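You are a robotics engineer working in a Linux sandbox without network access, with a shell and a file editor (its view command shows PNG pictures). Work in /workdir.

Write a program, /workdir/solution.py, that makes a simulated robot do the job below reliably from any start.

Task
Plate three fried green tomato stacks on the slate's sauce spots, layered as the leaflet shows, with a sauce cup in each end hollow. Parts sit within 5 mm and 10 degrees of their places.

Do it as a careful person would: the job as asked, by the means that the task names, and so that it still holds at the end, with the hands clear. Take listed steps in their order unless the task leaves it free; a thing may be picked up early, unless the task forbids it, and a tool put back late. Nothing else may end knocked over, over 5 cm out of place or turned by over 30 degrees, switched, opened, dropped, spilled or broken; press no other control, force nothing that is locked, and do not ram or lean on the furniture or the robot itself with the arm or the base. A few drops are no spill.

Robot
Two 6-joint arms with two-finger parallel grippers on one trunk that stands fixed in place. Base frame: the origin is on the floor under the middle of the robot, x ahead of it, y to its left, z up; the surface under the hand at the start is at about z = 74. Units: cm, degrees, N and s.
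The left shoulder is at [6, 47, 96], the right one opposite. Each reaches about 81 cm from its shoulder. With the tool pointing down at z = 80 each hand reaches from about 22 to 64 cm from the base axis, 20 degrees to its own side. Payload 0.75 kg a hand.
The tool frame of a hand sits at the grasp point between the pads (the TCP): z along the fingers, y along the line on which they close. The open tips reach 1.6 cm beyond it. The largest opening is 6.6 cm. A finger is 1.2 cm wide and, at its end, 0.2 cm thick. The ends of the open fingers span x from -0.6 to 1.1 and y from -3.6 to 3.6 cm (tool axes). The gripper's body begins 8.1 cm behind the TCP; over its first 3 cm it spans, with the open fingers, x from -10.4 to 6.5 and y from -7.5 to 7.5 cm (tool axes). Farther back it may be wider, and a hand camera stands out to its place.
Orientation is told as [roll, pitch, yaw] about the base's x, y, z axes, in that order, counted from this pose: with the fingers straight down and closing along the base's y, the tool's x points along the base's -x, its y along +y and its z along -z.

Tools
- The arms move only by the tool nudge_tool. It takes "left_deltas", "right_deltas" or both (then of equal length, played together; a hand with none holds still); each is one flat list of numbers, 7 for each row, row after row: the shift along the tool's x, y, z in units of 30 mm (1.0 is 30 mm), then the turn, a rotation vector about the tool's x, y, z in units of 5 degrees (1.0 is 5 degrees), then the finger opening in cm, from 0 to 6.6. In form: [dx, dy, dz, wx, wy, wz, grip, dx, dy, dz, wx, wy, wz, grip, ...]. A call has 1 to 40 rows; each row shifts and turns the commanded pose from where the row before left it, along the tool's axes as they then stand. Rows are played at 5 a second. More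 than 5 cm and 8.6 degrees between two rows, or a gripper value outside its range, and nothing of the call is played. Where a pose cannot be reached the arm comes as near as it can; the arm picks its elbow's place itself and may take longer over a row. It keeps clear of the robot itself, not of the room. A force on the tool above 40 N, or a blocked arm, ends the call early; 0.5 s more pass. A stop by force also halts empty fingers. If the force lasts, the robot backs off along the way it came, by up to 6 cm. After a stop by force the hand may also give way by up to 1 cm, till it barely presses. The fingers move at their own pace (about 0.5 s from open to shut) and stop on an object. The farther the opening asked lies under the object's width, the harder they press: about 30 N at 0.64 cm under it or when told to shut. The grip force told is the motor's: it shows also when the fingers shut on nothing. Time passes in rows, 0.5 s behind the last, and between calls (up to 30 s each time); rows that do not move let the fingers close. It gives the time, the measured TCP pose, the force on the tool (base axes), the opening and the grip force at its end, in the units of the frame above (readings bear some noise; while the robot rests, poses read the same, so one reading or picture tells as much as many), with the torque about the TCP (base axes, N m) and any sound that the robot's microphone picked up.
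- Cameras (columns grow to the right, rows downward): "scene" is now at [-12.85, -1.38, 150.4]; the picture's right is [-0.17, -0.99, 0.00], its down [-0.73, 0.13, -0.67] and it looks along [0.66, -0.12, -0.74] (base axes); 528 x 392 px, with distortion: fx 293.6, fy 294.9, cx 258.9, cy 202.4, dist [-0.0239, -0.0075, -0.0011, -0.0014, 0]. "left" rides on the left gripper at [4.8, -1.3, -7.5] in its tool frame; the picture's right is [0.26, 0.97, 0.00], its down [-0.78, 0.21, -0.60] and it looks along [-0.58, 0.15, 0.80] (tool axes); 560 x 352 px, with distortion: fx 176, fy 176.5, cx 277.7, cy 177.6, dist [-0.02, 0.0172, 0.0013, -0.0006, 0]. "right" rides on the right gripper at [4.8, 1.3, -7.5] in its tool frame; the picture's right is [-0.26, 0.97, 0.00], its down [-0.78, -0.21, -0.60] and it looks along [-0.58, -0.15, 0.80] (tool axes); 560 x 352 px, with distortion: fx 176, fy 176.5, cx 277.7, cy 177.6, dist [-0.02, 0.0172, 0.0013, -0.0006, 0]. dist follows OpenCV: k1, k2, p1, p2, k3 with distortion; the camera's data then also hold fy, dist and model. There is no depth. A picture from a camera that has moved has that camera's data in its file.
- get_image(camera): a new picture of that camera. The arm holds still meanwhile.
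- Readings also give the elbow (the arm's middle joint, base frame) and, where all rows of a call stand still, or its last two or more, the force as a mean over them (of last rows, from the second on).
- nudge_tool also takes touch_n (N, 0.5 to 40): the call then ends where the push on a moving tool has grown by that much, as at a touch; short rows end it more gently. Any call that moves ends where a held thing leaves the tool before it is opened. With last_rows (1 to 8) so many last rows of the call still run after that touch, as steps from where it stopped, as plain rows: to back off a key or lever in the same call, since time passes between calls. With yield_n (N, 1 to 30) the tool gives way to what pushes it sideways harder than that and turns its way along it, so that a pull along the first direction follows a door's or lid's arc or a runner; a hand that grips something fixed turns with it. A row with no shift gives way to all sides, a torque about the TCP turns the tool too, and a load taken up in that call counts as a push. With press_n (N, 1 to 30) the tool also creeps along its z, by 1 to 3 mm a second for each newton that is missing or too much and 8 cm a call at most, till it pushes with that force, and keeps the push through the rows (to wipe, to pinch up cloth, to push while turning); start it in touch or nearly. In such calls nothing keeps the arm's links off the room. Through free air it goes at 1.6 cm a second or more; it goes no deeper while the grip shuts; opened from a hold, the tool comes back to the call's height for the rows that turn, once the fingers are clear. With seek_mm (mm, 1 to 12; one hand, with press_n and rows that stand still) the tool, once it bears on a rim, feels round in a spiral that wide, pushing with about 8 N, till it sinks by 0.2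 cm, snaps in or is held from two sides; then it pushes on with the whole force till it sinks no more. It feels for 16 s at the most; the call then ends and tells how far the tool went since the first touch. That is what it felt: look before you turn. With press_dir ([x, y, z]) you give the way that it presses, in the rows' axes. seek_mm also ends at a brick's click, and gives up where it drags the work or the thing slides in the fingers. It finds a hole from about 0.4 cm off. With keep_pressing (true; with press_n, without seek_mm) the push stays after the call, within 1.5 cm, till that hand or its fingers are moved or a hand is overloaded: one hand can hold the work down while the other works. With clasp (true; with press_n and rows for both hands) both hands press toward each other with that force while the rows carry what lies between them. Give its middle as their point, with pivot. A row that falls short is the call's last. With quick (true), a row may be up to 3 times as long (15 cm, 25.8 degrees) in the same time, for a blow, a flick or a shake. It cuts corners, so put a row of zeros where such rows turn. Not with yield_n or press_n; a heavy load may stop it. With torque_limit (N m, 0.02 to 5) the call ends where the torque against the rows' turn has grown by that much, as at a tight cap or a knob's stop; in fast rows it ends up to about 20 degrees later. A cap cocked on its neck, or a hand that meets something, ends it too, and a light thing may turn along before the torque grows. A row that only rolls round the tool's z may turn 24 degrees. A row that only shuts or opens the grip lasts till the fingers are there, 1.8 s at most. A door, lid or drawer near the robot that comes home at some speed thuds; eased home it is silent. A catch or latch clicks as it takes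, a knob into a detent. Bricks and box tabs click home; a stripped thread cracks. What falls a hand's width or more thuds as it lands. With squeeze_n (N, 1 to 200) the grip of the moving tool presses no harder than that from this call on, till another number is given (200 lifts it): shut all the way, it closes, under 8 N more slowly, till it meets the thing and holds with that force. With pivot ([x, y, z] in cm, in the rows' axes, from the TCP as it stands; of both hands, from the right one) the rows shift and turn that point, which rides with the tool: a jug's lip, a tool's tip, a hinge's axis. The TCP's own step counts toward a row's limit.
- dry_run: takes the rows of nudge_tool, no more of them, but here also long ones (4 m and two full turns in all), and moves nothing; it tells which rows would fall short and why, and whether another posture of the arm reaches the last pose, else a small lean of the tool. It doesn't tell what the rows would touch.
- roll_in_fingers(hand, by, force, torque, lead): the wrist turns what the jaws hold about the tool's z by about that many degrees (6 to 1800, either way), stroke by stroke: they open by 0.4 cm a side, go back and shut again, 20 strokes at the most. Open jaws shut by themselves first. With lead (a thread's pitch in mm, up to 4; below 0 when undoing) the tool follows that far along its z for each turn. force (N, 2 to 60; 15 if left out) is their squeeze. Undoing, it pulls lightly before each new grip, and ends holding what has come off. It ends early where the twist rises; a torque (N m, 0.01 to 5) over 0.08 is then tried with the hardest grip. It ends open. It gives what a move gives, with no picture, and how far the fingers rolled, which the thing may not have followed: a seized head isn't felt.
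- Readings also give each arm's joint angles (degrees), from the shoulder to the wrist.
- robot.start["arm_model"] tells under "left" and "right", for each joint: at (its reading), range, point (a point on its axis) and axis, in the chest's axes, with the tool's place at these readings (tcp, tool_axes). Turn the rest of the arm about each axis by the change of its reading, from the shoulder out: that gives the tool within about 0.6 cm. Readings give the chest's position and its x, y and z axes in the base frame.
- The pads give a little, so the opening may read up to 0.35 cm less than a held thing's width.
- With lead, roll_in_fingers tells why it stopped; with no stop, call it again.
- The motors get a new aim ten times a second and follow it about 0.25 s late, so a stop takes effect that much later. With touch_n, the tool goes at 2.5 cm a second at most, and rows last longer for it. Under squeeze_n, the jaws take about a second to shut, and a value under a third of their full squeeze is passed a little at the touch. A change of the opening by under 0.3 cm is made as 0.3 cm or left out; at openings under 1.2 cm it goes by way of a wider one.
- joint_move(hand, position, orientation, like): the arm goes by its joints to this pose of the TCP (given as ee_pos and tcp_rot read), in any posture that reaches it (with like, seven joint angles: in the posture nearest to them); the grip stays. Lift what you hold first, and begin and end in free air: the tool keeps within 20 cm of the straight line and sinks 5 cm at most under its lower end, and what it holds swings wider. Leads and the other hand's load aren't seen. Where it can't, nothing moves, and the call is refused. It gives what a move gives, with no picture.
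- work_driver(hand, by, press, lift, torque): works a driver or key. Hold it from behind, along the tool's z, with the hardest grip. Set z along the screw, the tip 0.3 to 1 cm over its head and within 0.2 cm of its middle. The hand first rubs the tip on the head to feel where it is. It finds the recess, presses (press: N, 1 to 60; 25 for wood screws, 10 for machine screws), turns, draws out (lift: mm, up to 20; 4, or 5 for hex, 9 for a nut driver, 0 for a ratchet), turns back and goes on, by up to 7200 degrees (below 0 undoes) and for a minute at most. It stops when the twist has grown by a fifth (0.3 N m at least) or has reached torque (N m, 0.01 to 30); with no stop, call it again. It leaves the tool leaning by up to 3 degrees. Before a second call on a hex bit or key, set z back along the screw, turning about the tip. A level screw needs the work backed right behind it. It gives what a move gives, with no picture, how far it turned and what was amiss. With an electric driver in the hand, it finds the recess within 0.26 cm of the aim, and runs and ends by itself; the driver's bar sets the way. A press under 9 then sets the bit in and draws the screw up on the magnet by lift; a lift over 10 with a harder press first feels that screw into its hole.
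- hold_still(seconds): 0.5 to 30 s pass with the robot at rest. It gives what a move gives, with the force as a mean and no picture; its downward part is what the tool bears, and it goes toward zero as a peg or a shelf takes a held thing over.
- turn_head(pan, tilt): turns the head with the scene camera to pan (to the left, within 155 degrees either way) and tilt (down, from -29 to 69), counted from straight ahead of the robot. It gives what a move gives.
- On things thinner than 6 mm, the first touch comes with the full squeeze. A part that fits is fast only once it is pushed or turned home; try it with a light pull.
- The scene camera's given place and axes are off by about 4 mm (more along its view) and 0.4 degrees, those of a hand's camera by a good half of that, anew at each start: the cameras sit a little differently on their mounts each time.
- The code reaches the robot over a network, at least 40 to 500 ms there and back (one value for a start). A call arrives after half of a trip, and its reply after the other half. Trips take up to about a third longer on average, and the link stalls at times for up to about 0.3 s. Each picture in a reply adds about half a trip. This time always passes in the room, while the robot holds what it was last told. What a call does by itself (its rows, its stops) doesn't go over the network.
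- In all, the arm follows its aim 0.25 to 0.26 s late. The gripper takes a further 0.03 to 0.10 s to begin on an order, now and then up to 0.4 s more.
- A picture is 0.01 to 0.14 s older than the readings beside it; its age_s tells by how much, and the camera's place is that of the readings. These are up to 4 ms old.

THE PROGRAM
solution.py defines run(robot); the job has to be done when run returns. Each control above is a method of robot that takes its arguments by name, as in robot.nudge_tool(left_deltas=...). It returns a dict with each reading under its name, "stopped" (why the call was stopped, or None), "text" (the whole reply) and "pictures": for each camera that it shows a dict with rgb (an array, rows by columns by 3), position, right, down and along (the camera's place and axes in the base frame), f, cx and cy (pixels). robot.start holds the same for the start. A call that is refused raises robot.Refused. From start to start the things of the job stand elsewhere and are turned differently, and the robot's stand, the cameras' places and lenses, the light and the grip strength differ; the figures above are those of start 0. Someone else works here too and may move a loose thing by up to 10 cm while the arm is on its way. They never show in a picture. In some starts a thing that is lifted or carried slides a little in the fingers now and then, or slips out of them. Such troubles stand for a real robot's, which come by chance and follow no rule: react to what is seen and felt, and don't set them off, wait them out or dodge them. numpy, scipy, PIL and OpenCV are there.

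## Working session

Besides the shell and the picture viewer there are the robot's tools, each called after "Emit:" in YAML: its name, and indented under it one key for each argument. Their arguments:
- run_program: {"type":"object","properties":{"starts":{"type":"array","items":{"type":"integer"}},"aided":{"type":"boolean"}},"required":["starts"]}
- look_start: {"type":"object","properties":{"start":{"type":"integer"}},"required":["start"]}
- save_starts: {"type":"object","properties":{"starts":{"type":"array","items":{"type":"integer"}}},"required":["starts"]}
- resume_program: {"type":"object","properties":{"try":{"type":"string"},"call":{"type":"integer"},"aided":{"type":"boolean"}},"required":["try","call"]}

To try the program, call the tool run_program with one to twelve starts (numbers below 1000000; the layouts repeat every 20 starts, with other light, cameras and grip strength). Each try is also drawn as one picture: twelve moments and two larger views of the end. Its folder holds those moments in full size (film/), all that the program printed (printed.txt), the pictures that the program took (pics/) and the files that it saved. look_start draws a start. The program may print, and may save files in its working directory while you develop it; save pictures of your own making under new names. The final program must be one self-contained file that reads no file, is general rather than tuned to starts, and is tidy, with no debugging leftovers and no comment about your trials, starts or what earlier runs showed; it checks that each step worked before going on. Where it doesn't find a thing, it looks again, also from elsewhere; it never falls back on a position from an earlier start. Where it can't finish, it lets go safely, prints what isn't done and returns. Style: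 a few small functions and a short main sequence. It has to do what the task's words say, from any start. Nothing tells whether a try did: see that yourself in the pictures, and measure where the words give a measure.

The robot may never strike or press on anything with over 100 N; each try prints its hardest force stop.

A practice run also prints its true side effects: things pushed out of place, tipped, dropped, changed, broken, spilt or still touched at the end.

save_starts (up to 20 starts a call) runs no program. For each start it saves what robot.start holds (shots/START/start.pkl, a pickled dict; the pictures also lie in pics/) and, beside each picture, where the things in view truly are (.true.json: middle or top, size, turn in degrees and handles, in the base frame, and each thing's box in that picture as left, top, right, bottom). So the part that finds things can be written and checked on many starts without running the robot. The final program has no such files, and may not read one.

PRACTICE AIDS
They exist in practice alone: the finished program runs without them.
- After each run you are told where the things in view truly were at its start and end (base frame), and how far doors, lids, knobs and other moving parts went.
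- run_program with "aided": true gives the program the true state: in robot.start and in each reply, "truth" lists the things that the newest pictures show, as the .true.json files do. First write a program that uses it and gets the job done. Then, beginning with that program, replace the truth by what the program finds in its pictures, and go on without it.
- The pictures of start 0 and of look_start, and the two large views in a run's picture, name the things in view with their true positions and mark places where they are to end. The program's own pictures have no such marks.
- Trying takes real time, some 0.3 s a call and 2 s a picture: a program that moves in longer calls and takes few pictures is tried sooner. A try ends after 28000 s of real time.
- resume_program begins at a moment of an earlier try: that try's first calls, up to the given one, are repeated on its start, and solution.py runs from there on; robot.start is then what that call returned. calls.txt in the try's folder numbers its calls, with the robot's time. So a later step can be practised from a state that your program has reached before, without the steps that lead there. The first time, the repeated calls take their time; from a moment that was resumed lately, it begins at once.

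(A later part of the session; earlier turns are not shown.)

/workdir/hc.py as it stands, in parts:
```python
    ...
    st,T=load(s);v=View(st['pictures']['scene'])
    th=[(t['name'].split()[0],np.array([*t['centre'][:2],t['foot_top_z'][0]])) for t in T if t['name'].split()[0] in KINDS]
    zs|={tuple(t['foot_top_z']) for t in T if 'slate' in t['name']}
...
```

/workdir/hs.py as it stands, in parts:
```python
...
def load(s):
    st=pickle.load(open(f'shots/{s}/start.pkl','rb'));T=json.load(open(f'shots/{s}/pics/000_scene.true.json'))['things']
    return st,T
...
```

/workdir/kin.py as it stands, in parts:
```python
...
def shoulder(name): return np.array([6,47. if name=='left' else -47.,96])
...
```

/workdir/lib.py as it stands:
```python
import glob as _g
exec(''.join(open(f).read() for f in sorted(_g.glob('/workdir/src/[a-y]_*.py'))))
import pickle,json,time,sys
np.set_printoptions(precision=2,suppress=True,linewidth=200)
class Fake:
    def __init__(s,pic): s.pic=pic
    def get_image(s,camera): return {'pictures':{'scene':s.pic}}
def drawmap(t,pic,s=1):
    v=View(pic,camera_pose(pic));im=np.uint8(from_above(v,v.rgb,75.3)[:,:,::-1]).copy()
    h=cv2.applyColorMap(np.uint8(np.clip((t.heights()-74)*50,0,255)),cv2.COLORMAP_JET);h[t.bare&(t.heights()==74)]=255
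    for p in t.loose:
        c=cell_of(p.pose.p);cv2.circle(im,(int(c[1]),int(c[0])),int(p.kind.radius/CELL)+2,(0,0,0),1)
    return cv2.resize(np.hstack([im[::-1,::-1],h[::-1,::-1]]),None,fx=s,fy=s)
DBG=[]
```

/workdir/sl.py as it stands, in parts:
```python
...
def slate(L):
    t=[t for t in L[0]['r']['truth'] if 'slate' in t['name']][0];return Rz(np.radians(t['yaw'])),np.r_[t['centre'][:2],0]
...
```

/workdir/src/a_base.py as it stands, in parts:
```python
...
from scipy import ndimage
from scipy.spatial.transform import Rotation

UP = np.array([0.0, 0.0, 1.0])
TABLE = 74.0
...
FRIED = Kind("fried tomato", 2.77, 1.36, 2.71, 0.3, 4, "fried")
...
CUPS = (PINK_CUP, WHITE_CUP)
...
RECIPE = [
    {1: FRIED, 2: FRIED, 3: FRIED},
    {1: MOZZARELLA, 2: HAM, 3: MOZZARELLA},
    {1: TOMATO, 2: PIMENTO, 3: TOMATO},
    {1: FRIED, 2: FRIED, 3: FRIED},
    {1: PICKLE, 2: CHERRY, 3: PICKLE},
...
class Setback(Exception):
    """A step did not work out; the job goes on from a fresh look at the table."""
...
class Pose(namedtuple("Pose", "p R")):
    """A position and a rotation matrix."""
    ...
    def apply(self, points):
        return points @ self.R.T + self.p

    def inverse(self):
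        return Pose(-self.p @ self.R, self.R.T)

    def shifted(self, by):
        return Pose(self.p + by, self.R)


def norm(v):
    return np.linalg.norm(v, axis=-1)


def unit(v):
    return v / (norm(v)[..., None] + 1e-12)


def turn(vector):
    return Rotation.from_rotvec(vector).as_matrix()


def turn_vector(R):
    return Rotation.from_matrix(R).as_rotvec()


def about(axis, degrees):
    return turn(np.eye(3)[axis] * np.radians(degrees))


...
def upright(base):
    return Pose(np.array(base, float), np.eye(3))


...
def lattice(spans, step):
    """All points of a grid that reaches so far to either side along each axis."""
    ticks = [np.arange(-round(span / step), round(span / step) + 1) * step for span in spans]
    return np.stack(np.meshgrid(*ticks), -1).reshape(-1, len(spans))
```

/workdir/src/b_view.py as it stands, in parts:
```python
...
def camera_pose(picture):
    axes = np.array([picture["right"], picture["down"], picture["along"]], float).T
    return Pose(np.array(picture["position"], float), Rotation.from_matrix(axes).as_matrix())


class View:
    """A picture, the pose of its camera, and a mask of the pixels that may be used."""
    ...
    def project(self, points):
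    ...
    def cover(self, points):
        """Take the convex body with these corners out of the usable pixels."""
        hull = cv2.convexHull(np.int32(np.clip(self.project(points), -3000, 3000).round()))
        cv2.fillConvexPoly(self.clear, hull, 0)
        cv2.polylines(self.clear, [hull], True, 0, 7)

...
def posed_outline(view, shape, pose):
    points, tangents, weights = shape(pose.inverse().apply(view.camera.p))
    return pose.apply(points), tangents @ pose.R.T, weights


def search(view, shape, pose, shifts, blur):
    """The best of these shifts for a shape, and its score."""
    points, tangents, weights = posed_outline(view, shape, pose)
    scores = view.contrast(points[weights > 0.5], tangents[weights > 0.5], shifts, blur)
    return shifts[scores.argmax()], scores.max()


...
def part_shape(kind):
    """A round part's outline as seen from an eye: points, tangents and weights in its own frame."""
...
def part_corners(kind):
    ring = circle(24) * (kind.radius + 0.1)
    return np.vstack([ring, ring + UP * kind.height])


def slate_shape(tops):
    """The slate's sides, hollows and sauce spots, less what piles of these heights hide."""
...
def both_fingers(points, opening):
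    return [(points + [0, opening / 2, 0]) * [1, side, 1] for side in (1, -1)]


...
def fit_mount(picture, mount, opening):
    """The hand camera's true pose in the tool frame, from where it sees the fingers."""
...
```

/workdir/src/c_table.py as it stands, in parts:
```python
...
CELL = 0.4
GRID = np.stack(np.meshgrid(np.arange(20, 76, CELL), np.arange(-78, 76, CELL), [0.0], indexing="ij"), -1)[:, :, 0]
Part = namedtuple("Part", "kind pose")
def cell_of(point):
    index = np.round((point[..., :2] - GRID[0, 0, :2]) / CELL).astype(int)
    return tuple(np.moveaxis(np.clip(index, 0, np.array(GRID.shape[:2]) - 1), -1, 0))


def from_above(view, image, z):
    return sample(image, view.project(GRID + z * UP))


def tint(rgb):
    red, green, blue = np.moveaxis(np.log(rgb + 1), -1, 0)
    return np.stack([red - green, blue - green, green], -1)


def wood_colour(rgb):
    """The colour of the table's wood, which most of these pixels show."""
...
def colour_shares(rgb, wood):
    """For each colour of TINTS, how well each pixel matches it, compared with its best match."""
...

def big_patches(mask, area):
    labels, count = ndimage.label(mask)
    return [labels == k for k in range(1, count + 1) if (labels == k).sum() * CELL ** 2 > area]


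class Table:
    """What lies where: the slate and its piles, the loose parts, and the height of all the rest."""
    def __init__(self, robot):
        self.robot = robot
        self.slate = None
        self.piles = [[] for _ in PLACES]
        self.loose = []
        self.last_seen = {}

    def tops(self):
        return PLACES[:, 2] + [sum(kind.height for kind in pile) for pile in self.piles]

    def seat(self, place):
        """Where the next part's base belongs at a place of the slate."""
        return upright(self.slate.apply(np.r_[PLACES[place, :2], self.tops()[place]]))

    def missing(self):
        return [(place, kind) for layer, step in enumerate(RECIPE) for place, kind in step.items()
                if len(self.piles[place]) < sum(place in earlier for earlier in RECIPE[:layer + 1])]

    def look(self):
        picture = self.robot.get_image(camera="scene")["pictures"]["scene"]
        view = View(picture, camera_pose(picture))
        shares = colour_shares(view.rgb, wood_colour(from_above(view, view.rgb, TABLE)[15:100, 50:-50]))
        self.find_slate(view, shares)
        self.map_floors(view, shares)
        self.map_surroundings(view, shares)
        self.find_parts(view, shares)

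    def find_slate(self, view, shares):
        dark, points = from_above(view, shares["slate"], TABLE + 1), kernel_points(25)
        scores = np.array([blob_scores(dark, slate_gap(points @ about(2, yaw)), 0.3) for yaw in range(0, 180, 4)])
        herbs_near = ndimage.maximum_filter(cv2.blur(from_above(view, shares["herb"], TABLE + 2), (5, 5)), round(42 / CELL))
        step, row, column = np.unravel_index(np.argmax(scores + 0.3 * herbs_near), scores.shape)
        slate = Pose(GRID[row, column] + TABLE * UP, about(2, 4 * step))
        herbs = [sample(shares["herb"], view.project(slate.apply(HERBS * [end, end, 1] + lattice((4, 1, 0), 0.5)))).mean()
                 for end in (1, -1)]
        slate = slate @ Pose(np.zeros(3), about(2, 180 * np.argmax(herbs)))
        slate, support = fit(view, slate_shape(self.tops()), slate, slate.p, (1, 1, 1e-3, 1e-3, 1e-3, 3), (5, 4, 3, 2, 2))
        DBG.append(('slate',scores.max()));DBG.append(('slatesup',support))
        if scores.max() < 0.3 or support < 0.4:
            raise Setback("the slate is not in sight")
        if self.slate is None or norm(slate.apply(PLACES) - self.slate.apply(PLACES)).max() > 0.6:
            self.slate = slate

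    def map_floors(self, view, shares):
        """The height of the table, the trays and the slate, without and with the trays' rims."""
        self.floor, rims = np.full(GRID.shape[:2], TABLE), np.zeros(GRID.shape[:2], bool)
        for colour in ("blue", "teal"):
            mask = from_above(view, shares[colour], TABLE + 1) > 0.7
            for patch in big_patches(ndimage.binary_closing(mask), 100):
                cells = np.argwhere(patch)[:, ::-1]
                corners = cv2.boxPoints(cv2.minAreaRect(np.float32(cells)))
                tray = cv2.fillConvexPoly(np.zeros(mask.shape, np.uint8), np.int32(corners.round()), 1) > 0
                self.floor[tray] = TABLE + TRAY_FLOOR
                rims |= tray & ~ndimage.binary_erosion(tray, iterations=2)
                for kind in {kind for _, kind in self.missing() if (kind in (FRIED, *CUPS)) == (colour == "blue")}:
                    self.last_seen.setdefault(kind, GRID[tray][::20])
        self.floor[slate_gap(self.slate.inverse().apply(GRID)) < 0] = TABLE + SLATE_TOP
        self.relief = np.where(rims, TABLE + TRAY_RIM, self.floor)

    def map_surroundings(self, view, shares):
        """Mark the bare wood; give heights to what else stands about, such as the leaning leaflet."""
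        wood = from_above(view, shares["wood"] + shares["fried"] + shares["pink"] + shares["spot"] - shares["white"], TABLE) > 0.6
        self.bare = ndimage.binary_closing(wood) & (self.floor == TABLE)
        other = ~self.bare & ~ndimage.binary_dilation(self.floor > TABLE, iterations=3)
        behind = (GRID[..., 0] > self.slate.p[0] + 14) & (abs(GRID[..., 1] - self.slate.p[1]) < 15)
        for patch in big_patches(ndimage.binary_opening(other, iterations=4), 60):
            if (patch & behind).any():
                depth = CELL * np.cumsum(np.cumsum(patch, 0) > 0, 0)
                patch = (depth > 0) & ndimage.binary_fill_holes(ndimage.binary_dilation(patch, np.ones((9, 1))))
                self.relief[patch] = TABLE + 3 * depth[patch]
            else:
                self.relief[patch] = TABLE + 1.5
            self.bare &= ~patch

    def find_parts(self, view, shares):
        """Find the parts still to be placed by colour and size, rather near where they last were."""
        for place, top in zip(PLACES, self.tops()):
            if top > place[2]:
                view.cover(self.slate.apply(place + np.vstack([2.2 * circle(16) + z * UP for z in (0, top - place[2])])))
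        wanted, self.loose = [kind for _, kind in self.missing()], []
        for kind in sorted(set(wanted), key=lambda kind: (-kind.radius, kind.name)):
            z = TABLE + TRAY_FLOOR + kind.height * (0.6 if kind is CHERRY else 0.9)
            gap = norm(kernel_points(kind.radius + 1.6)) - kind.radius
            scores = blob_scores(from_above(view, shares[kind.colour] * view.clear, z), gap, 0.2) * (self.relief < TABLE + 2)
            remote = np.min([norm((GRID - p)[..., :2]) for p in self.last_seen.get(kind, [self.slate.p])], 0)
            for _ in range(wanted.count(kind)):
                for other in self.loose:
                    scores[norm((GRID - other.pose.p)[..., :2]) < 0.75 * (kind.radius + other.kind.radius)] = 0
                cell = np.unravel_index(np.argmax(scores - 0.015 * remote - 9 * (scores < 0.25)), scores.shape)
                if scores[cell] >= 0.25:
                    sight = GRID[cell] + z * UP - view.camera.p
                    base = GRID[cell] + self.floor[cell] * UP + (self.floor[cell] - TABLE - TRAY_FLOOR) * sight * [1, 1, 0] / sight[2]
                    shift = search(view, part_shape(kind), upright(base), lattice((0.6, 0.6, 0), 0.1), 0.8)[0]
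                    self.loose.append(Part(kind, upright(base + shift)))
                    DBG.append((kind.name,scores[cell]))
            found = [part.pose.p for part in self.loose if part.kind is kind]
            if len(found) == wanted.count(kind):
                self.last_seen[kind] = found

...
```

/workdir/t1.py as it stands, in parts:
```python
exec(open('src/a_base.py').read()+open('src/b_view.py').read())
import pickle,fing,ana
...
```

View /workdir/v/z.png

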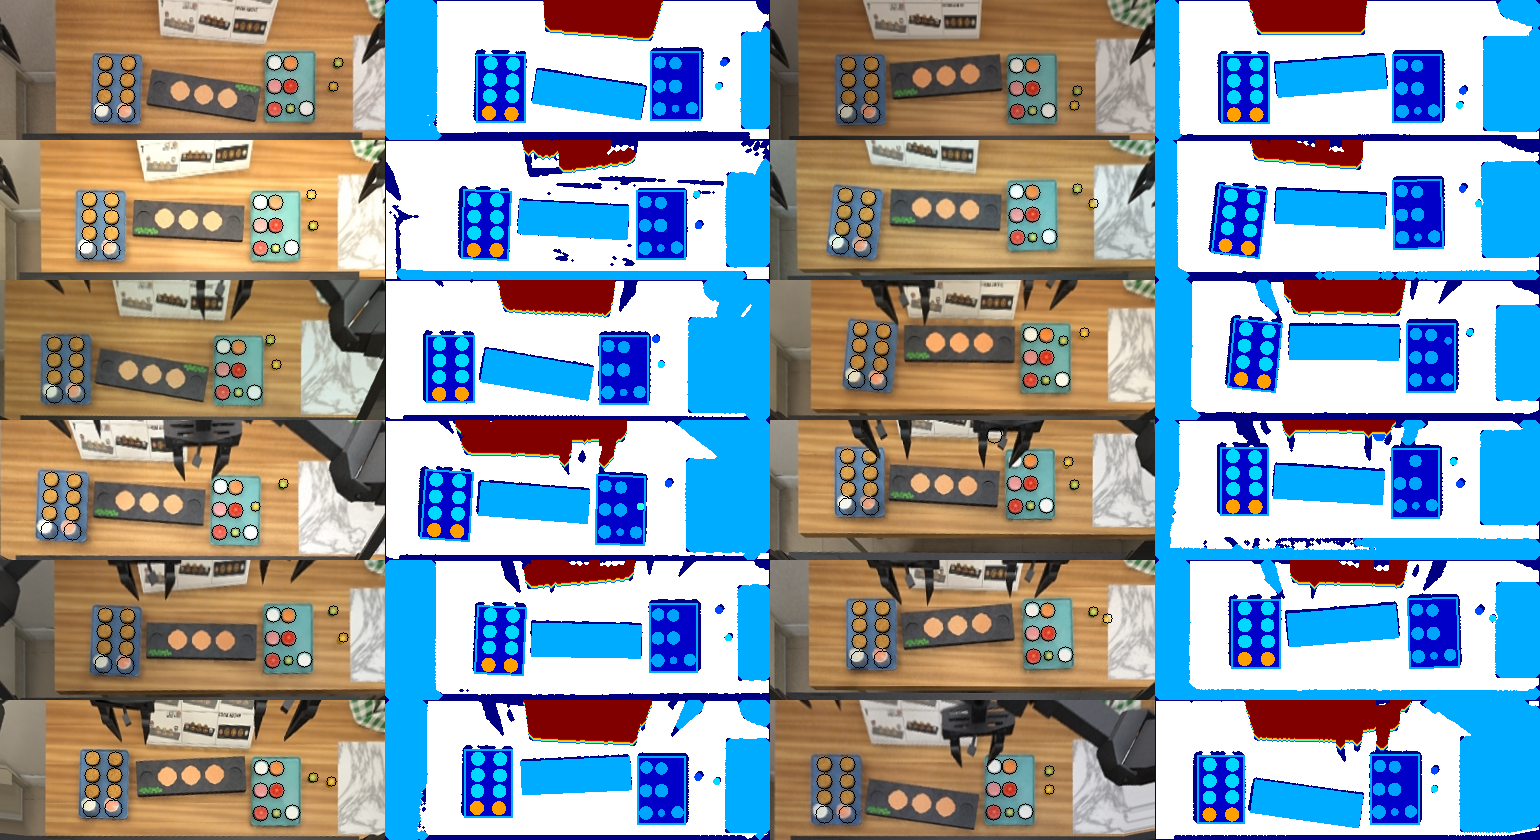

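```bash
cd /workdir && python3 - <<'E'
s=open('src/c_table.py').read()
s=s.replace('''        shares = colour_shares(view.rgb, wood_colour(from_above(view, view.rgb, TABLE)[15:100, 50:-50]))
''','''        top = from_above(view, view.rgb, TABLE)
        wood = wood_colour(top[15:100, 50:-50])
        shares = colour_shares(view.rgb, wood)
''')
s=s.replace("self.map_surroundings(view, shares)\n","self.map_surroundings(tint(top) - tint(wood))\n")
a=s.index('    def map_surroundings');b=s.index('    def find_parts')
s=s[:a]+'''    def map_surroundings(self, tints):
        """Mark the bare wood; give heights to what else stands about, such as the leaning leaflet."""
        self.bare = (tints[..., 0] - tints[..., 1] > -0.36) & (tints[..., 2] > -0.6) & (self.floor == TABLE)
        other = ~self.bare & ~ndimage.binary_dilation(self.floor > TABLE, iterations=3)
        behind = (GRID[..., 0] > self.slate.p[0] + 16) & (abs(GRID[..., 1] - self.slate.p[1]) < 15)
        for patch in big_patches(ndimage.binary_opening(other, iterations=3), 60):
            if (patch & behind).any():
                patch = filled(cv2.convexHull(np.int32(np.argwhere(patch)[:, ::-1])))
                self.relief[patch] = TABLE + 3 * CELL * np.cumsum(patch, 0)[patch]
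            else:
                self.relief[patch] = TABLE + 1.5
            self.bare &= ~patch

'''+s[b:]
s=s.replace('''                cells = np.argwhere(patch)[:, ::-1]
                corners = cv2.boxPoints(cv2.minAreaRect(np.float32(cells)))
                tray = cv2.fillConvexPoly(np.zeros(mask.shape, np.uint8), np.int32(corners.round()), 1) > 0
''','''                tray = filled(cv2.boxPoints(cv2.minAreaRect(np.float32(np.argwhere(patch)[:, ::-1]))))
''')
s=s.replace('''def big_patches(''','''def filled(corners):
    return cv2.fillConvexPoly(np.zeros(GRID.shape[:2], np.uint8), np.int32(np.round(corners)), 1) > 0


def distance_from(points):
    """For each cell of the map, how far the nearest of these points is."""
    elsewhere = np.ones(GRID.shape[:2], bool)
    elsewhere[cell_of(np.array(points))] = False
    return CELL * ndimage.distance_transform_edt(elsewhere)


def big_patches(''')
s=s.replace("remote = np.min([norm((GRID - p)[..., :2]) for p in self.last_seen.get(kind, [self.slate.p])], 0)","remote = distance_from(self.last_seen.get(kind, [self.slate.p]))")
s=s.replace("GRID[tray][::20]","GRID[tray]")
s=s.replace("                    DBG.append((kind.name,scores[cell]))\n","").replace("        DBG.append(('slate',scores.max()));DBG.append(('slatesup',support))\n","")
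open('src/c_table.py','w').write(s)
E
cat > src/d_arm.py <<'E'
# ---------------------------------------------------------------- the arms

UPPER_ARM, FOREARM, HAND = 30.594, 30.0, 19.97
REACH = 57.5
FINGERS_DOWN = np.diag([-1.0, 1.0, -1.0])
FLANGE = np.array([[0, 0, 1.0], [0, 1, 0], [-1, 0, 0]])
WIDEST = 6.6


def attitude(yaw, lean):
    """The fingers point down and lean forward, toward yaw; they close along a level line."""
    return about(2, yaw) @ about(1, -lean) @ FINGERS_DOWN


def between(start, end, step, degrees=7.5):
    """Even steps from one pose to another, the first left out."""
    spin = turn_vector(end.R @ start.R.T)
    count = int(max(norm(end.p - start.p) / step, np.degrees(norm(spin)) / degrees)) + 1
    return [Pose(start.p + t * (end.p - start.p), turn(t * spin) @ start.R) for t in np.arange(1, count + 1) / count]


class Arm:
    """One arm, steered joint by joint so that the joints' friction can be allowed for.

    The hand's true pose is its reading plus an offset and a twist, which the hand camera finds.
    """

    def __init__(self, robot, name):
        self.robot, self.name, self.side = robot, name, 1 if name == "left" else -1
        self.shoulder = np.array([6, 47.0 * self.side, 96])
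        self.offset, self.twist = np.zeros(3), np.eye(3)
        # Degrees by which each joint rests beyond its command, after turning back and after turning forward.
        self.lag = np.array([[0.17, 2.7, 0.8, 0.25, 0.4, 0.35], [-0.13, 0.2, -0.2, -0.25, -0.4, -0.35]])
        self.grip, self.load, self.command, self.mount = WIDEST, None, None, None
        self.note(robot.start)
        self.told_mount = self.reading.inverse() @ camera_pose(robot.start["pictures"][name])

    def note(self, reply):
        R = Rotation.from_euler("xyz", reply[self.name + "_tcp_rot"], degrees=True).as_matrix()
        self.reading = Pose(np.array(reply[self.name + "_ee_pos"], float), R @ FINGERS_DOWN)
        self.opening, self.posture = reply[self.name + "_width"], reply[self.name + "_joint angles"]

    @property
    def pose(self):
        return Pose(self.reading.p + self.offset, self.reading.R @ self.twist)

    def correct(self, pose):
        self.offset, self.twist = pose.p - self.reading.p, self.reading.R.T @ pose.R

    def solve(self, pose):
        """The joint angles for a true pose of the hand, and the wrist's distance from the shoulder."""
        R = pose.R @ self.twist.T
        wrist = pose.p - self.offset - HAND * R[:, 2] - self.shoulder
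        span = norm(wrist)
        bend = np.arccos(np.clip((span ** 2 - UPPER_ARM ** 2 - FOREARM ** 2) / (2 * UPPER_ARM * FOREARM), -1, 1))
        waist = np.arctan2(wrist[1], wrist[0])
        lift = -np.arcsin(wrist[2] / span) - np.arctan2(FOREARM * np.sin(bend), UPPER_ARM + FOREARM * np.cos(bend))
        M = Rotation.from_euler("ZY", [waist, lift + bend]).as_matrix().T @ R @ FLANGE.T
        return np.degrees([waist, lift, bend, np.arctan2(M[1, 0], -M[2, 0]), np.arccos(np.clip(M[0, 0], -1, 1)),
                           np.arctan2(M[0, 1], M[0, 2])]), span

    def tool(self, angles):
        """The pose that is read at these joint angles."""
        upper = about(2, angles[0]) @ about(1, angles[1])
        fore = upper @ about(1, angles[2])
        hand = fore @ Rotation.from_euler("XYX", angles[3:], degrees=True).as_matrix()
        return Pose(self.shoulder + UPPER_ARM * upper[:, 0] + FOREARM * fore[:, 0] + HAND * hand[:, 0], hand @ FLANGE)

    def strain(self, pose):
        """A cost for a pose: it grows toward full stretch and toward a straight or rolled wrist."""
        angles, span = self.solve(pose)
        awkward = (angles[3] / 70) ** 2 + (angles[5] / 130) ** 4 + (max(35 - angles[4], 0) / 12) ** 2
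        return awkward + max(span - REACH + 1, 0) ** 2 if span < REACH + 1.5 else np.inf

    def jump(self, pose):
        """Go to a pose by the joints, after which the commanded pose is known again."""
        self.command = self.solve(pose)[0]
        aim = self.tool(self.command)
        angles = Rotation.from_matrix(aim.R @ FINGERS_DOWN).as_euler("xyz", degrees=True)
        self.note(self.robot.joint_move(hand=self.name, position=aim.p.tolist(), orientation=angles.tolist(),
                                        like=list(self.posture)))

    def play(self, commands, **options):
        """Run through these joint commands and come to rest."""
        rows, at = [], self.tool(self.command)
        for command in [*commands, commands[-1]]:
            for pose in between(at, self.tool(command), 4.8, 8.4):
                step, at = at.inverse() @ pose, pose
                rows.append([*step.p / 3, *np.degrees(turn_vector(step.R)) / 5, self.grip])
        self.command = commands[-1]
        for first in range(0, len(rows), 40):
            reply = self.robot.nudge_tool(**{self.name + "_deltas": np.ravel(rows[first:first + 40]).tolist()}, **options)
            self.note(reply)
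            if reply["stopped"]:
                self.jump(self.pose.shifted(3 * UP))
                raise Setback(f"the {self.name} arm was stopped: {reply['stopped']}")

    def drive(self, targets):
        """Take the joints through these angles, each command leading by the joint's lag."""
        angles, commands = self.solve(self.pose)[0], [self.command]
        for target in targets:
            moving, forward = abs(target - angles) > 0.05, (target > angles).astype(int)
            commands.append(np.where(moving, target - self.lag[forward, range(6)], commands[-1]))
            clear, angles = abs(target - angles) > 0.4, np.where(moving, target, angles)
        self.play(commands[1:])
        surprise = self.solve(self.pose)[0] - self.command - self.lag[forward, range(6)]
        self.lag[forward, range(6)] += 0.2 * clear * np.clip(surprise, -0.6, 0.6)

    def follow(self, poses):
        self.drive([self.solve(pose)[0] for pose in poses])

    def go(self, pose, step=1.2):
        self.follow(between(self.pose, pose, step))

    def trim(self, goal, point, across, below, above):
        """Bring a point of the tool to where the goal pose has it, with the few joints that do it best."""
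        weights = np.array([1, 1, 1, 3, 3, 1])
        for attempt in range(8):
            miss = goal.apply(point) - self.pose.apply(point)
            if norm(miss[:2]) < across * (1 + 0.15 * attempt) and -above < miss[2] < below:
                return True
            miss = np.r_[miss, turn_vector(goal.R @ self.pose.R.T)] * weights
            angles = self.solve(self.pose)[0]
            at, moved = self.tool(angles), [self.tool(angles + 0.1 * e) for e in np.eye(6)]
            J = 10 * (weights * [np.r_[m.apply(point) - at.apply(point), turn_vector(m.R @ at.R.T)] for m in moved]).T
            options = []
            for used in map(np.array, product((0, 1), repeat=6)):
                turns = np.linalg.lstsq(J * used, miss, rcond=None)[0] * used
                scatter = used * np.where(turns < 0, [0.2, 0.6, 0.25, 0.2, 0.2, 0.2], 0.2)
                options.append((norm(J @ turns - miss) ** 2 + (norm(J[:3].T) ** 2) @ scatter ** 2 + 9 * (not used.any()), turns))
            self.drive([angles + min(options, key=lambda option: option[0])[1]])
        return False

    def set_grip(self, opening, **options):
        self.grip = float(min(opening, WIDEST))
        self.play([self.command], **options)

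    def look(self):
        """A picture from the hand camera, placed by the hand's true pose, with the fingers masked."""
        picture = self.robot.get_image(camera=self.name)["pictures"][self.name]
        self.reading = camera_pose(picture) @ self.told_mount.inverse()
        if self.mount is None:
            mount, support = fit_mount(picture, self.told_mount, self.opening)
            if support < 0.7:
                raise Setback(f"the {self.name} camera does not show its fingers clearly")
            self.mount = mount
        view = View(picture, self.pose @ self.mount)
        for corners in both_fingers(np.vstack([FINGER_CORNERS, [[3, 9, -6], [-9, 9, -7]]]), self.opening):
            view.cover(self.pose.apply(corners))
        return view


E
cat > src/e_plan.py <<'E'
# ---------------------------------------------------------------- choosing grips and ways

LEANS = (0, 8, 14, 20, 25, 30)
YAWS = range(-85, 86, 5)
Move = namedtuple("Move", "cost arm part grip seat drop place")


def nominal_hold(kind, R):
    """A gripped part's pose in the frame of a hand with this attitude."""
    up, point = R.T @ UP, np.array([0.4, 0, 1.6 - 0.8 * kind.tips])
    return Pose(point - (kind.tips + (point - FINGER_CORNERS[1]) @ up) * up, R.T)


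def open_for(kind):
    return min(2 * kind.radius + 1.4, WIDEST)


def hand_points(opening):
    """Points on the fingers and on the gripper's body, and the gap that each should keep."""
    finger = np.array([(x, out, 1.6 - back) for back in (0, 0.8, 2, 3.5, 5)
                       for x in (0.9 + 0.19 * back, -0.37 * back) for out in (0, 0.2 + 0.43 * back)])
    body = [(x, y, -8.1) for x in (-10.4, -5, 1, 6.5) for y in (-7.5, -3, 3, 7.5)] + [(6.3, y, -6) for y in (-2.8, 0, 2.8)]
    points = np.vstack([*both_fingers(finger, opening), body])
    return points, np.where(points[:, 2] > -5, 0.35, 0.7)


class Site:
    """A spot where a part is taken or set down, with the obstacles round it."""

    def __init__(self, heights, kind, pose):
        self.kind, self.pose = kind, pose
        near = norm((GRID - pose.p)[..., :2]) < 18
        levels = pose.p[2] + kind.tips + 0.1 + np.arange(0, 15, 0.5)
        self.obstacles = cKDTree(np.vstack([GRID[near & (heights > z)] + z * UP for z in levels] + [np.zeros((1, 3))]))

    def best_attitude(self, arm, lean):
        """The cost and the attitude of the best grip with this lean."""
        points, gaps = hand_points(open_for(self.kind))
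        options = [(np.inf, None)]
        for R in (attitude(yaw, lean) for yaw in YAWS):
            hand = self.pose @ nominal_hold(self.kind, R).inverse()
            cost = arm.strain(hand)
            if cost < np.inf:
                crowding = np.exp(-self.obstacles.query(hand.apply(points), distance_upper_bound=4)[0] / gaps)
                options.append((cost + 15 * crowding.max() + 2 * crowding.sum(), R))
        return min(options, key=lambda option: option[0])


def best_move(arm, sources, target, place):
    """The best way for one arm to take a part from one of the sources to the target."""
    moves = [Move(np.inf, arm, None, None, None, None, place)]
    for lean in LEANS:
        cost, drop = target.best_attitude(arm, lean)
        for part, site in sources if cost < np.inf else ():
            more, grip = site.best_attitude(arm, lean)
            moves.append(Move(cost + more + (lean / 20) ** 2, arm, part, grip, target.pose, drop, place))
    return min(moves, key=lambda move: move.cost)


def free_spots(table, kind, arms):
    """A few spots of bare table with room for a part, best within reach of these arms first."""
    room = CELL * ndimage.distance_transform_edt(table.bare & (table.heights() == TABLE)) - kind.radius
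    edge = CELL * np.cumsum(table.bare, 0) - kind.radius
    span = np.max([norm((GRID - arm.shoulder)[..., :2]) for arm in arms], 0)
    cost = np.maximum(span - 52, 0) / 5 + 8 * np.exp(-room / 0.8) + 8 * np.exp(-edge / 1.5)
    cost += np.maximum(40 - span, 0) + 99 * (room < 0.8)
    for _ in range(3):
        cell = np.unravel_index(cost.argmin(), cost.shape)
        if cost[cell] < 99:
            yield Site(table.heights(), kind, upright(GRID[cell] + TABLE * UP))
        cost[norm(GRID - GRID[cell]) < 4] += 99


def plan(table, arms, place, kind):
    """The next move toward filling a place: straight there, or to a spot where the other arm takes over."""
    sources = [(part, Site(table.heights(part), kind, part.pose)) for part in table.loose if part.kind is kind]
    target = Site(table.heights(), kind, table.seat(place))
    best = min((best_move(arm, sources, target, place) for arm in arms), key=lambda move: move.cost)
    handed_over = any(norm(part.pose.p - spot) < 2 for part, _ in sources for spot in table.relays)
    if best.cost > (np.inf if handed_over and best.part else 8):
        for spot, (giver, taker) in product(free_spots(table, kind, arms), (arms, arms[::-1])):
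            onward = best_move(taker, [(None, spot)], target, place)
            if onward.cost < best.cost:
                first = best_move(giver, sources, spot, None)
                best = min(best, first._replace(cost=first.cost + onward.cost + 3), key=lambda move: move.cost)
    if best.part is None:
        raise Setback(f"no {kind.name} is in sight and in reach")
    return best


def route(arm, table, end, margin):
    """Poses that lead the hand to the end, low but clear of everything, and not over the piles."""
    heights = ndimage.maximum_filter(table.heights(), 7)
    points = hand_points(arm.opening)[0]
    if arm.load:
        points = np.vstack([points, arm.load.pose.apply(part_corners(arm.load.kind)[:24:2])])
    line, options = [arm.pose, *between(arm.pose, end, 2.0 if arm.load else 3.5)], []
    way = np.linspace(0, 1, len(line))
    length = way * norm((end.p - arm.pose.p)[:2])
    for bow in (0, -5, -10, -15, 5):
        poses = [pose.shifted([bow * np.sin(np.pi * t), 0, 0]) for pose, t in zip(line, way)]
        hands = np.array([pose.apply(points) for pose in poses])
        lack = (heights[cell_of(hands)] + margin - hands[..., 2]).max(1)
        rise = np.maximum((lack - 0.7 * abs(length - length[:, None])).max(1), 0)
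        poses = [pose.shifted(up * UP) for pose, up in zip(poses, rise)]
        over_piles = sum(norm((pose.p - table.seat(place).p)[:2]) < 6 for pose in poses if arm.load
                         for place, pile in enumerate(table.piles) if pile and norm((end.p - table.seat(place).p)[:2]) > 4)
        strain = max(min(arm.strain(pose), 50) for pose in poses)
        options.append((abs(bow) / 8 + rise.mean() + strain + over_piles, poses))
    poses = min(options, key=lambda option: option[0])[1]
    return poses + between(poses[-1], end, 1.5) * (poses[-1].p[2] > end.p[2] + 0.1)


E
cat > src/f_work.py <<'E'
# ---------------------------------------------------------------- taking and placing

def park(arm, table):
    """Take the hand to its own side, out of the head camera's view."""
    lean = np.degrees(np.arccos(-arm.pose.R[2, 2])) if arm.load else 0
    rest = Pose(np.array([28, 55.0 * arm.side, 99]), attitude(0, lean))
    if norm(arm.pose.p - rest.p) < 4:
        return
    if arm.command is not None:
        arm.follow(route(arm, table, rest, 3))
    arm.jump(rest)


def sight_slate(arm, table, view, span=1.5, yaws=(0,)):
    """Correct the hand's pose by where its camera sees the slate."""
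    hand, whole = arm.pose, slate_shape(table.tops())

    def shape(eye):
        points, tangents, weights = whole(eye)
        return points, tangents, weights * (norm(points - eye) < 32)

    starts = []
    for yaw in yaws:
        turned = Pose(hand.p, about(2, yaw)) @ table.slate.shifted(-hand.p)
        shift, score = search(view, shape, turned, lattice((span, span, 0), 0.25), 2.0)
        starts.append((score, [*shift, 0, 0, np.radians(yaw)]))
    seen, support = fit(view, shape, table.slate, hand.p, (1, 1, 0.6, 2, 2, 4), (10, 8, 6, 4, 3, 2, 2), max(starts)[1])
    if support < 0.6:
        raise Setback("the slate is not where it was")
    arm.correct(table.slate @ seen.inverse() @ hand)
    view.camera = arm.pose @ arm.mount


def sight_part(view, part, span, depth=0.3, tilt=1.5):
    """A part's pose as a hand camera sees it, within span of where it is thought to be."""
    shape, top = part_shape(part.kind), part.pose.apply(part.kind.height * UP)
    steps, ray = lattice((span, span, depth), 0.15), unit(top - view.camera.p)
    shift = search(view, shape, part.pose, steps * [1, 1, 0] + steps[:, 2:] * ray / abs(ray[2]), 1.5)[0]
    spread = (span, span, depth, tilt, tilt, 0.01)
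    pose, support = fit(view, shape, part.pose, top, spread, (4, 3, 2, 2, 2), np.r_[shift, 0, 0, 0])
    if support < 0.6:
        raise Setback(f"the {part.kind.name} is not where it was expected")
    return Part(part.kind, pose)


def sight_load(arm, view):
    """Check that the part is still held, measure how it sits in the fingers, and mask it."""
    kind = arm.load.kind
    if arm.opening < 1.5 * kind.radius:
        raise Setback(f"the {kind.name} is not in the fingers")
    seen = sight_part(view, Part(kind, arm.pose @ arm.load.pose), 0.45, 0.3, 2.5)
    arm.load = Part(kind, arm.pose.inverse() @ seen.pose)
    view.cover(seen.pose.apply(part_corners(kind)))


def calibrate(arm, table):
    """Find how the hand lies off its readings, by looking at the nearer end of the slate."""
    spot = min((table.seat(place).p for place in (1, 3)), key=lambda p: norm(p - arm.shoulder))
    site = Site(table.heights(), FRIED, upright(spot + 8 * UP))
    R = min((site.best_attitude(arm, lean) for lean in LEANS[1:]), key=lambda option: option[0])[1]
    arm.follow(route(arm, table, site.pose @ nominal_hold(FRIED, R).inverse(), 5))
    sight_slate(arm, table, arm.look(), 3, range(-9, 10, 3))
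    arm.calibrated = True


def pick(arm, table, part, R):
    """Close in on a part by sight, grip it gently and lift it."""
    kind, hold = part.kind, nominal_hold(part.kind, R)
    clear = kind.height - kind.tips
    arm.grip = open_for(kind)
    arm.follow(route(arm, table, part.pose.shifted((clear + 4) * UP) @ hold.inverse(), 3))
    part = sight_part(arm.look(), part, 2.5, 0.45)
    for _ in range(3):
        goal = part.pose.shifted((clear + 0.8) * UP) @ hold.inverse()
        arm.go(goal)
        part = sight_part(arm.look(), Part(kind, upright(part.pose.p)), 0.9)
        goal = part.pose.shifted((clear + 0.5) * UP) @ hold.inverse()
        if norm((goal.p - arm.pose.p)[:2]) < 0.8:
            break
    arm.trim(goal, hold.p, 0.15, 0.3, 0.6)
    goal = part.pose @ hold.inverse()
    arm.go(goal.shifted(0.1 * UP), 0.7)
    if not arm.trim(goal, hold.p, 0.2, 0.15, 0.12):
        raise Setback(f"the fingers do not get round the {kind.name}")
    arm.set_grip(0, squeeze_n=kind.squeeze)
    if abs(arm.opening - 2 * kind.radius + 0.2) > 0.7:
        raise Setback(f"the fingers missed the {kind.name}")
    arm.load = Part(kind, hold)
    arm.go(arm.pose.shifted((clear + 1.5) * UP))


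def put(arm, table, seat, R, on_slate):
    """Carry the part over its seat, lower it by sight and let go. Returns it as it then lies."""
    kind = arm.load.kind
    arm.load = Part(kind, nominal_hold(kind, R))
    sight_load(arm, arm.look())
    arm.follow(route(arm, table, seat.shifted(2.2 * UP) @ arm.load.pose.inverse(), 1.8))
    for height in (0.7, 0.6, 0.6, 0.6) if on_slate else ():
        view = arm.look()
        sight_load(arm, view)
        sight_slate(arm, table, view)
        miss = (arm.pose @ arm.load.pose).p - seat.p
        if norm(miss[:2]) < 0.5 and miss[2] < 1.2:
            break
        arm.go(seat.shifted(height * UP) @ arm.load.pose.inverse())
    goal, base = seat @ arm.load.pose.inverse(), arm.load.pose.p
    if on_slate:
        arm.trim(goal.shifted(0.5 * UP), base, 0.1, 0.15, 0.4)
        arm.trim(goal, base, 0.12, 0.15, 0.15)
    else:
        arm.go(goal, 0.7)
        arm.trim(goal, base, 0.8, 0.4, 0.15)
    left = Part(kind, upright(np.r_[arm.pose.apply(base)[:2], seat.p[2]]))
    arm.load = None
    arm.set_grip(open_for(kind))
    arm.go(arm.pose.shifted((kind.height - kind.tips + 1.5) * UP))
    return left


def check(arm, table, place, part):
    """Look at a part on the slate; returns it as it lies."""
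    table.piles[place].append(part.kind)
    view = arm.look()
    try:
        sight_slate(arm, table, view)
    finally:
        table.piles[place].pop()
    return sight_part(view, part, 0.9, 0.15)


def carry_out(move, table):
    arm, part, R = move.arm, move.part, move.grip
    table.loose = [other for other in table.loose if other is not part]
    for attempt in range(3):
        pick(arm, table, part, R)
        part = put(arm, table, move.seat, move.drop, move.place is not None)
        if move.place is None:
            table.relays.append(part.pose.p)
            table.last_seen[part.kind] = [other.pose.p for other in table.loose if other.kind is part.kind] + [part.pose.p]
            return
        part, R = check(arm, table, move.place, part), move.drop
        if norm((part.pose.p - move.seat.p)[:2]) < 0.3 + 0.05 * attempt:
            break
    table.piles[move.place].append(part.kind)


def next_place(table, arms):
    """The place to fill next: within the leaflet's current step, the one farthest from the supply."""
    layer = next(step for step in RECIPE if table.missing()[0] in step.items()
                 and (len(step) == 2 or RECIPE[len(table.piles[table.missing()[0][0]])] is step))
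    todo = [(place, kind) for place, kind in table.missing()[:3] if (place, kind) in layer.items()]
    side = 1 if todo[0][1] in (FRIED, *CUPS) else -1
    return min(todo, key=lambda item: side * table.seat(item[0]).p[1])


def run(robot):
    table, arms = Table(robot), [Arm(robot, "left"), Arm(robot, "right")]
    robot.turn_head(pan=0, tilt=50)
    setbacks = 0
    while table.missing() and setbacks < 4:
        try:
            for arm in arms:
                park(arm, table)
            table.look()
            for arm in arms:
                if not arm.calibrated:
                    calibrate(arm, table)
                    park(arm, table)
            carry_out(plan(table, arms, *next_place(table, arms)), table)
        except Setback as setback:
            print("Setback:", setback)
            setbacks += 1
            for arm in arms:
                if arm.load or arm.grip == 0:
                    arm.load = None
                    arm.set_grip(WIDEST)
                    arm.go(arm.pose.shifted(3 * UP))
    for arm in arms:
        park(arm, table)
    print("Not done:" if table.missing() else "Done.", *(f"{kind.name} at place {place};" for place, kind in table.missing()))
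E
python3 - <<'E'
import re
p='/workdir/src/'
s=open(p+'a_base.py').read().replace("from scipy.spatial.transform","from scipy.spatial import cKDTree\nfrom scipy.spatial.transform");open(p+'a_base.py','w').write(s)
s=open(p+'c_table.py').read().replace("        self.last_seen = {}\n","        self.last_seen = {}\n        self.relays = []\n");open(p+'c_table.py','w').write(s)
s=open(p+'d_arm.py').read().replace("        self.note(robot.start)\n","        self.calibrated = False\n        self.note(robot.start)\n");open(p+'d_arm.py','w').write(s)
E
cat > t4.py <<'E'
from lib import *
class FR(Fake):
    def __init__(s,st): s.start=st;s.pic=st['pictures']['scene']
def ang(R): return f"{np.degrees(np.arctan2(-R[1,0],-R[0,0])):.0f}"
for s in eval(sys.argv[1]):
    st=pickle.load(open(f'shots/{s}/start.pkl','rb'));r=FR(st);t=Table(r);t.look();arms=[Arm(r,'left'),Arm(r,'right')];out=[];t0=time.time()
    t.relief[(t.relief==TABLE+1.5)&~t.bare&(abs(GRID[...,1])<45)&(GRID[...,0]>45)&(t.floor==TABLE)]=TABLE
    while t.missing():
        try:m=plan(t,arms,*next_place(t,arms))
        except Setback as e:out.append(str(e));break
        t.loose=[o for o in t.loose if o is not m.part]
        out.append(f"{m.part.kind.name[:3]}{m.arm.name[0].upper()}{m.place if m.place is not None else tuple(int(v) for v in m.seat.p[:2])}:{np.degrees(np.arccos(-m.grip[2,2])):.0f}/{ang(m.grip)}/{ang(m.drop)}={m.cost:.0f}")
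        if m.place is None:t.relays.append(m.seat.p);t.loose.append(Part(m.part.kind,m.seat))
        else:t.piles[m.place].append(m.part.kind)
        if len(out)>35:break
    print(s,len(out),round(time.time()-t0),*out)
E
python3 t4.py "[0,5,7,9,15,18]"
```

```text
0 20 5 friL(27, 0):0/-40/-15=3 friR1:nan/5/45=0 friL2:14/40/-60=1 friL3:0/-40/-65=0 mozR3:14/60/55=3 hamR2:0/85/50=0 mozR1:0/-70/45=2 redR3:14/-60/55=1 pimR2:0/-15/50=0 redR1:0/65/45=4 friL(27, 0):0/-45/-15=3 friR1:nan/5/45=0 friL2:14/5/-60=2 friL3:0/-30/-65=1 picR3:14/-55/55=1 cheR2:0/-15/50=0 picR1:nan/5/45=1 pinL(27, 6):0/-60/-50=3 pinR0:8/65/85=0 whiL4:0/-30/-80=0
5 23 9 friL(33, 0):0/40/-60=4 friR3:8/60/40=0 friL2:25/45/-45=2 friL1:8/-40/-75=1 mozR(33, 0):0/70/60=4 mozL1:8/-60/-70=0 hamR2:25/85/45=2 mozR3:20/55/40=4 redR(33, 0):0/20/60=3 redL1:8/-60/-65=0 pimR2:25/-30/45=2 redR3:8/60/45=3 friL(33, 0):0/-45/-60=4 friR3:8/60/40=0 friL2:25/25/-45=3 friL1:20/-15/-35=3 picR(32, 0):0/-20/60=3 picL1:8/-60/-65=0 cheR2:25/60/45=3 picR3:8/-45/40=1 whiL(33, 0):0/-45/-60=3 whiR4:0/60/70=0 pinL0:0/-30/-85=0
7 21 6 friL3:0/35/-50=0 friL2:0/40/-55=0 friL1:0/-45/-50=1 mozR(28, 4):0/85/30=4 mozL1:0/-35/-30=0 hamL2:30/-70/5=8 mozR3:25/65/55=6 redL1:20/-65/15=4 pimR(28, 4):8/30/40=3 pimL2:0/-35/-50=0 redR3:25/-15/55=2 friL3:0/45/-50=1 friL2:8/-25/-45=1 friL1:8/30/-40=3 picR(28, 4):0/10/75=3 picL1:0/-55/-30=0 cheR(28, 4):0/85/75=6 cheL2:0/-55/-45=0 picR3:25/-15/55=3 whiL4:8/-65/-55=3 pinL0:0/-0/-70=0
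9 21 8 friL3:25/40/-50=3 friL2:8/40/-45=1 friL1:0/-40/-50=0 mozR(29, 0):0/-60/65=5 mozL1:0/-65/-40=0 hamR2:25/85/55=3 mozR3:20/40/45=4 redR(30, 0):0/25/65=3 redL1:0/-60/-40=0 pimR2:25/-30/55=2 redR3:8/85/50=2 friL3:25/30/-50=4 friL2:8/40/-45=2 friL1:8/25/-45=2 picR(29, 0):0/-10/65=3 picL1:0/-65/-40=0 cheR2:25/-85/55=4 picR3:8/-40/45=1 whiL(30, 0):0/-45/-65=4 whiR4:0/75/75=0 pinL0:0/-25/-65=0
15 20 8 friL(30, 0):0/-40/-60=3 friR3:0/60/65=0 friL2:14/20/-50=1 friL1:0/-45/-50=0 mozR1:30/60/55=8 hamR2:14/85/50=1 mozR3:0/70/60=3 redR1:30/-65/55=6 pimR2:14/-25/50=1 redR3:0/60/60=5 friL(30, 0):0/-40/-60=3 friR3:0/60/55=0 friL2:14/-45/-50=2 friL1:8/-30/-45=2 picR1:30/-85/55=6 cheR2:14/-80/50=1 picR3:0/10/55=0 whiL(30, 0):0/-50/-65=3 whiR4:0/65/75=0 pinL0:0/-30/-70=0
18 19 5 friL3:0/-45/-55=1 friL2:0/-45/-60=1 friL1:0/45/-55=1 mozR(44, 0):14/-65/75=7 mozL1:14/-75/15=1 hamR2:30/85/65=5 mozR3:20/-65/65=5 redL1:25/-70/20=6 pimR2:30/-15/65=5 redR3:8/20/65=0 friL3:0/45/-55=1 friL2:8/25/-50=2 friL1:8/-30/-45=2 picR(44, 0):14/-35/75=6 picL1:14/-85/-0=2 cheR2:30/-80/65=6 picR3:8/-15/65=0 whiL4:0/45/-65=1 pinL0:nan/-5/-75=1/workdir/t4.py:12: RuntimeWarning: invalid value encountered in arccos
  out.append(f"{m.part.kind.name[:3]}{m.arm.name[0].upper()}{m.place if m.place is not None else tuple(int(v) for v in m.seat.p[:2])}:{np.degrees(np.arccos(-m.grip[2,2])):.0f}/{ang(m.grip)}/{ang(m.drop)}={m.cost:.0f}")
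```

```bash
cd /workdir && sed -i 's/np.degrees(np.arccos(-arm.pose.R\[2, 2\])) if arm.load/np.degrees(np.arcsin(norm(arm.pose.R[:2, 2]))) if arm.load/' src/f_work.py && cat > src/z_dev.py <<'E'


# ================= development logging =================
import pickle as _pk, traceback as _tb, time as _time, os as _os
np.set_printoptions(precision=2, suppress=True, linewidth=220)
_L = open('dev.txt', 'w'); _REC = []; _S = dict(n=0, t=0, truth=None, view=None, pic=0)
def _log(*a): print(f"[{_S['n']} {_S['t']:.0f}]", *a, file=_L, flush=True)
class _Robot:
    def __init__(s, r): s._r = r; s.start = r.start; s.Refused = r.Refused
    def __getattr__(s, k):
        f = getattr(s._r, k)
        def g(**kw):
            _S['n'] += 1
            r = f(**kw); _S['t'] = r.get('time_s', _S['t'])
            if r.get('truth'): _S['truth'] = r['truth']
            if k == 'get_image':
                for p in r['pictures'].values(): p['_n'] = _S['n']
            if r.get('stopped') or 'short' in r['text'] or 'sound' in r['text'] or 'thud' in r['text']: _log('TEXT', k, r['text'][:400].replace('\n', ' | '))
            return r
        return g
def _meta(v): return dict(pic={k: x for k, x in v.picture.items() if k != 'rgb'}, cam=tuple(v.camera), clear=np.packbits(v.clear > .5), shape=v.clear.shape)
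_fit = fit
def fit(view, shape, guess, pivot, spread, reaches, start=(0, 0, 0, 0, 0, 0)):
    pose, sup = _fit(view, shape, guess, pivot, spread, reaches, start)
    _S['sup'] = sup
    X, T, w = posed_outline(view, shape, pose)
    _REC.append(dict(what='draw', n=view.picture.get('_n'), uv=view.project(X[w > 0]).astype(np.float32), sup=sup))
    return pose, sup
def _tilt(R): return np.degrees(R[:2, 2])
def _true(kind, p):
    T = [t for t in _S['truth'] or [] if kind.name.split()[0] in t['name']]
    if not T: return ''
    t = min(T, key=lambda t: norm(t['centre'][:2] - p[:2])); return f"true {t['centre'][:2]} z{t['foot_top_z'][0]} tilt{t['tilt']}"
_sp = sight_part
def sight_part(view, part, *a, **k):
    _REC.append(dict(what='part', view=_meta(view), kind=part.kind.name, pose=tuple(part.pose), a=a, k=k, truth=_S['truth']))
    try: r = _sp(view, part, *a, **k)
    except Setback: _log('   part FAIL', part.kind.name, part.pose.p, 'sup', round(_S['sup'], 2)); raise
    _REC[-1]['out'] = tuple(r.pose)
    _log('   part', part.kind.name, r.pose.p, 'd_mm', (r.pose.p - part.pose.p) * 10, 'tilt', _tilt(r.pose.R), 'sup', round(_S['sup'], 2), _true(part.kind, r.pose.p))
    return r
_ss = sight_slate
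def sight_slate(arm, table, view, *a, **k):
    _REC.append(dict(what='slate', view=_meta(view), slate=tuple(table.slate), tops=table.tops(), hand=tuple(arm.pose), a=a, k=k))
    o = arm.offset.copy()
    try: r = _ss(arm, table, view, *a, **k)
    finally: _log('   slate off', arm.offset, 'd_mm', (arm.offset - o) * 10, 'twist', np.degrees(turn_vector(arm.twist)), 'sup', round(_S['sup'], 2))
    return r
_sl = sight_load
def sight_load(arm, view):
    r = _sl(arm, view); _log('   load', arm.load.pose.p, 'axis', np.degrees(arm.load.pose.R[:2, 2]), 'w', arm.opening); return r
_trim = Arm.trim
def _t(self, goal, point, *a):
    n = _S['n']; e0 = (self.pose.apply(point) - goal.apply(point)) * 10; r = _trim(self, goal, point, *a)
    _log('   trim', e0, '->', (self.pose.apply(point) - goal.apply(point)) * 10, 'calls', _S['n'] - n, r, 'rot', np.degrees(turn_vector(self.pose.R @ goal.R.T))); return r
Arm.trim = _t
_drive = Arm.drive
def _d(self, targets):
    q0, c0 = self.solve(self.pose)[0], self.command.copy(); _drive(self, targets)
    _REC.append(dict(what='drive', arm=self.name, n=_S['n'], q0=q0, c0=c0, targets=np.array(targets), q=self.solve(self.pose)[0], c=self.command.copy(), load=bool(self.load)))
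Arm.drive = _d
_sg = Arm.set_grip
def _g(self, opening, **k):
    p = self.pose.p; _sg(self, opening, **k); _log('   grip', round(opening, 1), '->', self.opening, 'moved', (self.pose.p - p) * 10)
Arm.set_grip = _g
_co = carry_out
def _ang(R): return round(np.degrees(np.arctan2(-R[1, 0], -R[0, 0])))
def carry_out(move, table):
    _log('MOVE', move.part.kind.name, move.arm.name, move.part.pose.p, '->', move.place, move.seat.p, 'lean', round(np.degrees(np.arcsin(norm(move.grip[:2, 2])))), 'yaws', _ang(move.grip), _ang(move.drop), 'cost', round(move.cost, 1))
    return _co(move, table)
_ck = check
def check(arm, table, place, part):
    r = _ck(arm, table, place, part); e = table.slate.inverse().apply(r.pose.p)[:2] - PLACES[place, :2]; tr = ''
    T = [t for t in _S['truth'] or [] if part.kind.name.split()[0] in t['name']]; sl = [t for t in _S['truth'] or [] if 'slate' in t['name']]
    if T and sl:
        t = min(T, key=lambda t: norm(np.r_[t['centre'][:2], t['foot_top_z'][0]] - r.pose.p)); tr = ((np.array(t['centre']) - sl[0]['centre']) @ about(2, sl[0]['yaw']) - PLACES[place])[:2] * 10
    _log('CHECK', part.kind.name, place, 'err_mm', e * 10, 'true', tr); return r
_look = Table.look
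def _lk(self):
    _look(self); _log('LOOK', len(self.loose), 'of', len(self.missing()), 'slate', self.slate.p)
    _REC.append(dict(what='look', n=_S['n'], loose=[(p.kind.name, p.pose.p) for p in self.loose], slate=tuple(self.slate), piles=[[k.name for k in p] for p in self.piles], truth=_S['truth']))
Table.look = _lk
_si = Setback.__init__
def _sinit(self, *a): _si(self, *a); _log('SETBACK', *a)
Setback.__init__ = _sinit
_run = run
def run(robot):
    try: _run(_Robot(robot))
    except Exception: _log(_tb.format_exc()); print(_tb.format_exc()[-600:])
    finally: _pk.dump(_REC, open('rec.pkl', 'wb'))
E
cat > mk.sh <<'E'
#!/bin/sh
cd /workdir; cat src/[a-y]_*.py > solution.py; [ "$1" = final ] || cat src/z_dev.py >> solution.py; python3 -m py_compile solution.py && wc -l solution.py
E
chmod +x mk.sh; ./mk.sh
```

```text
1032 solution.py
```

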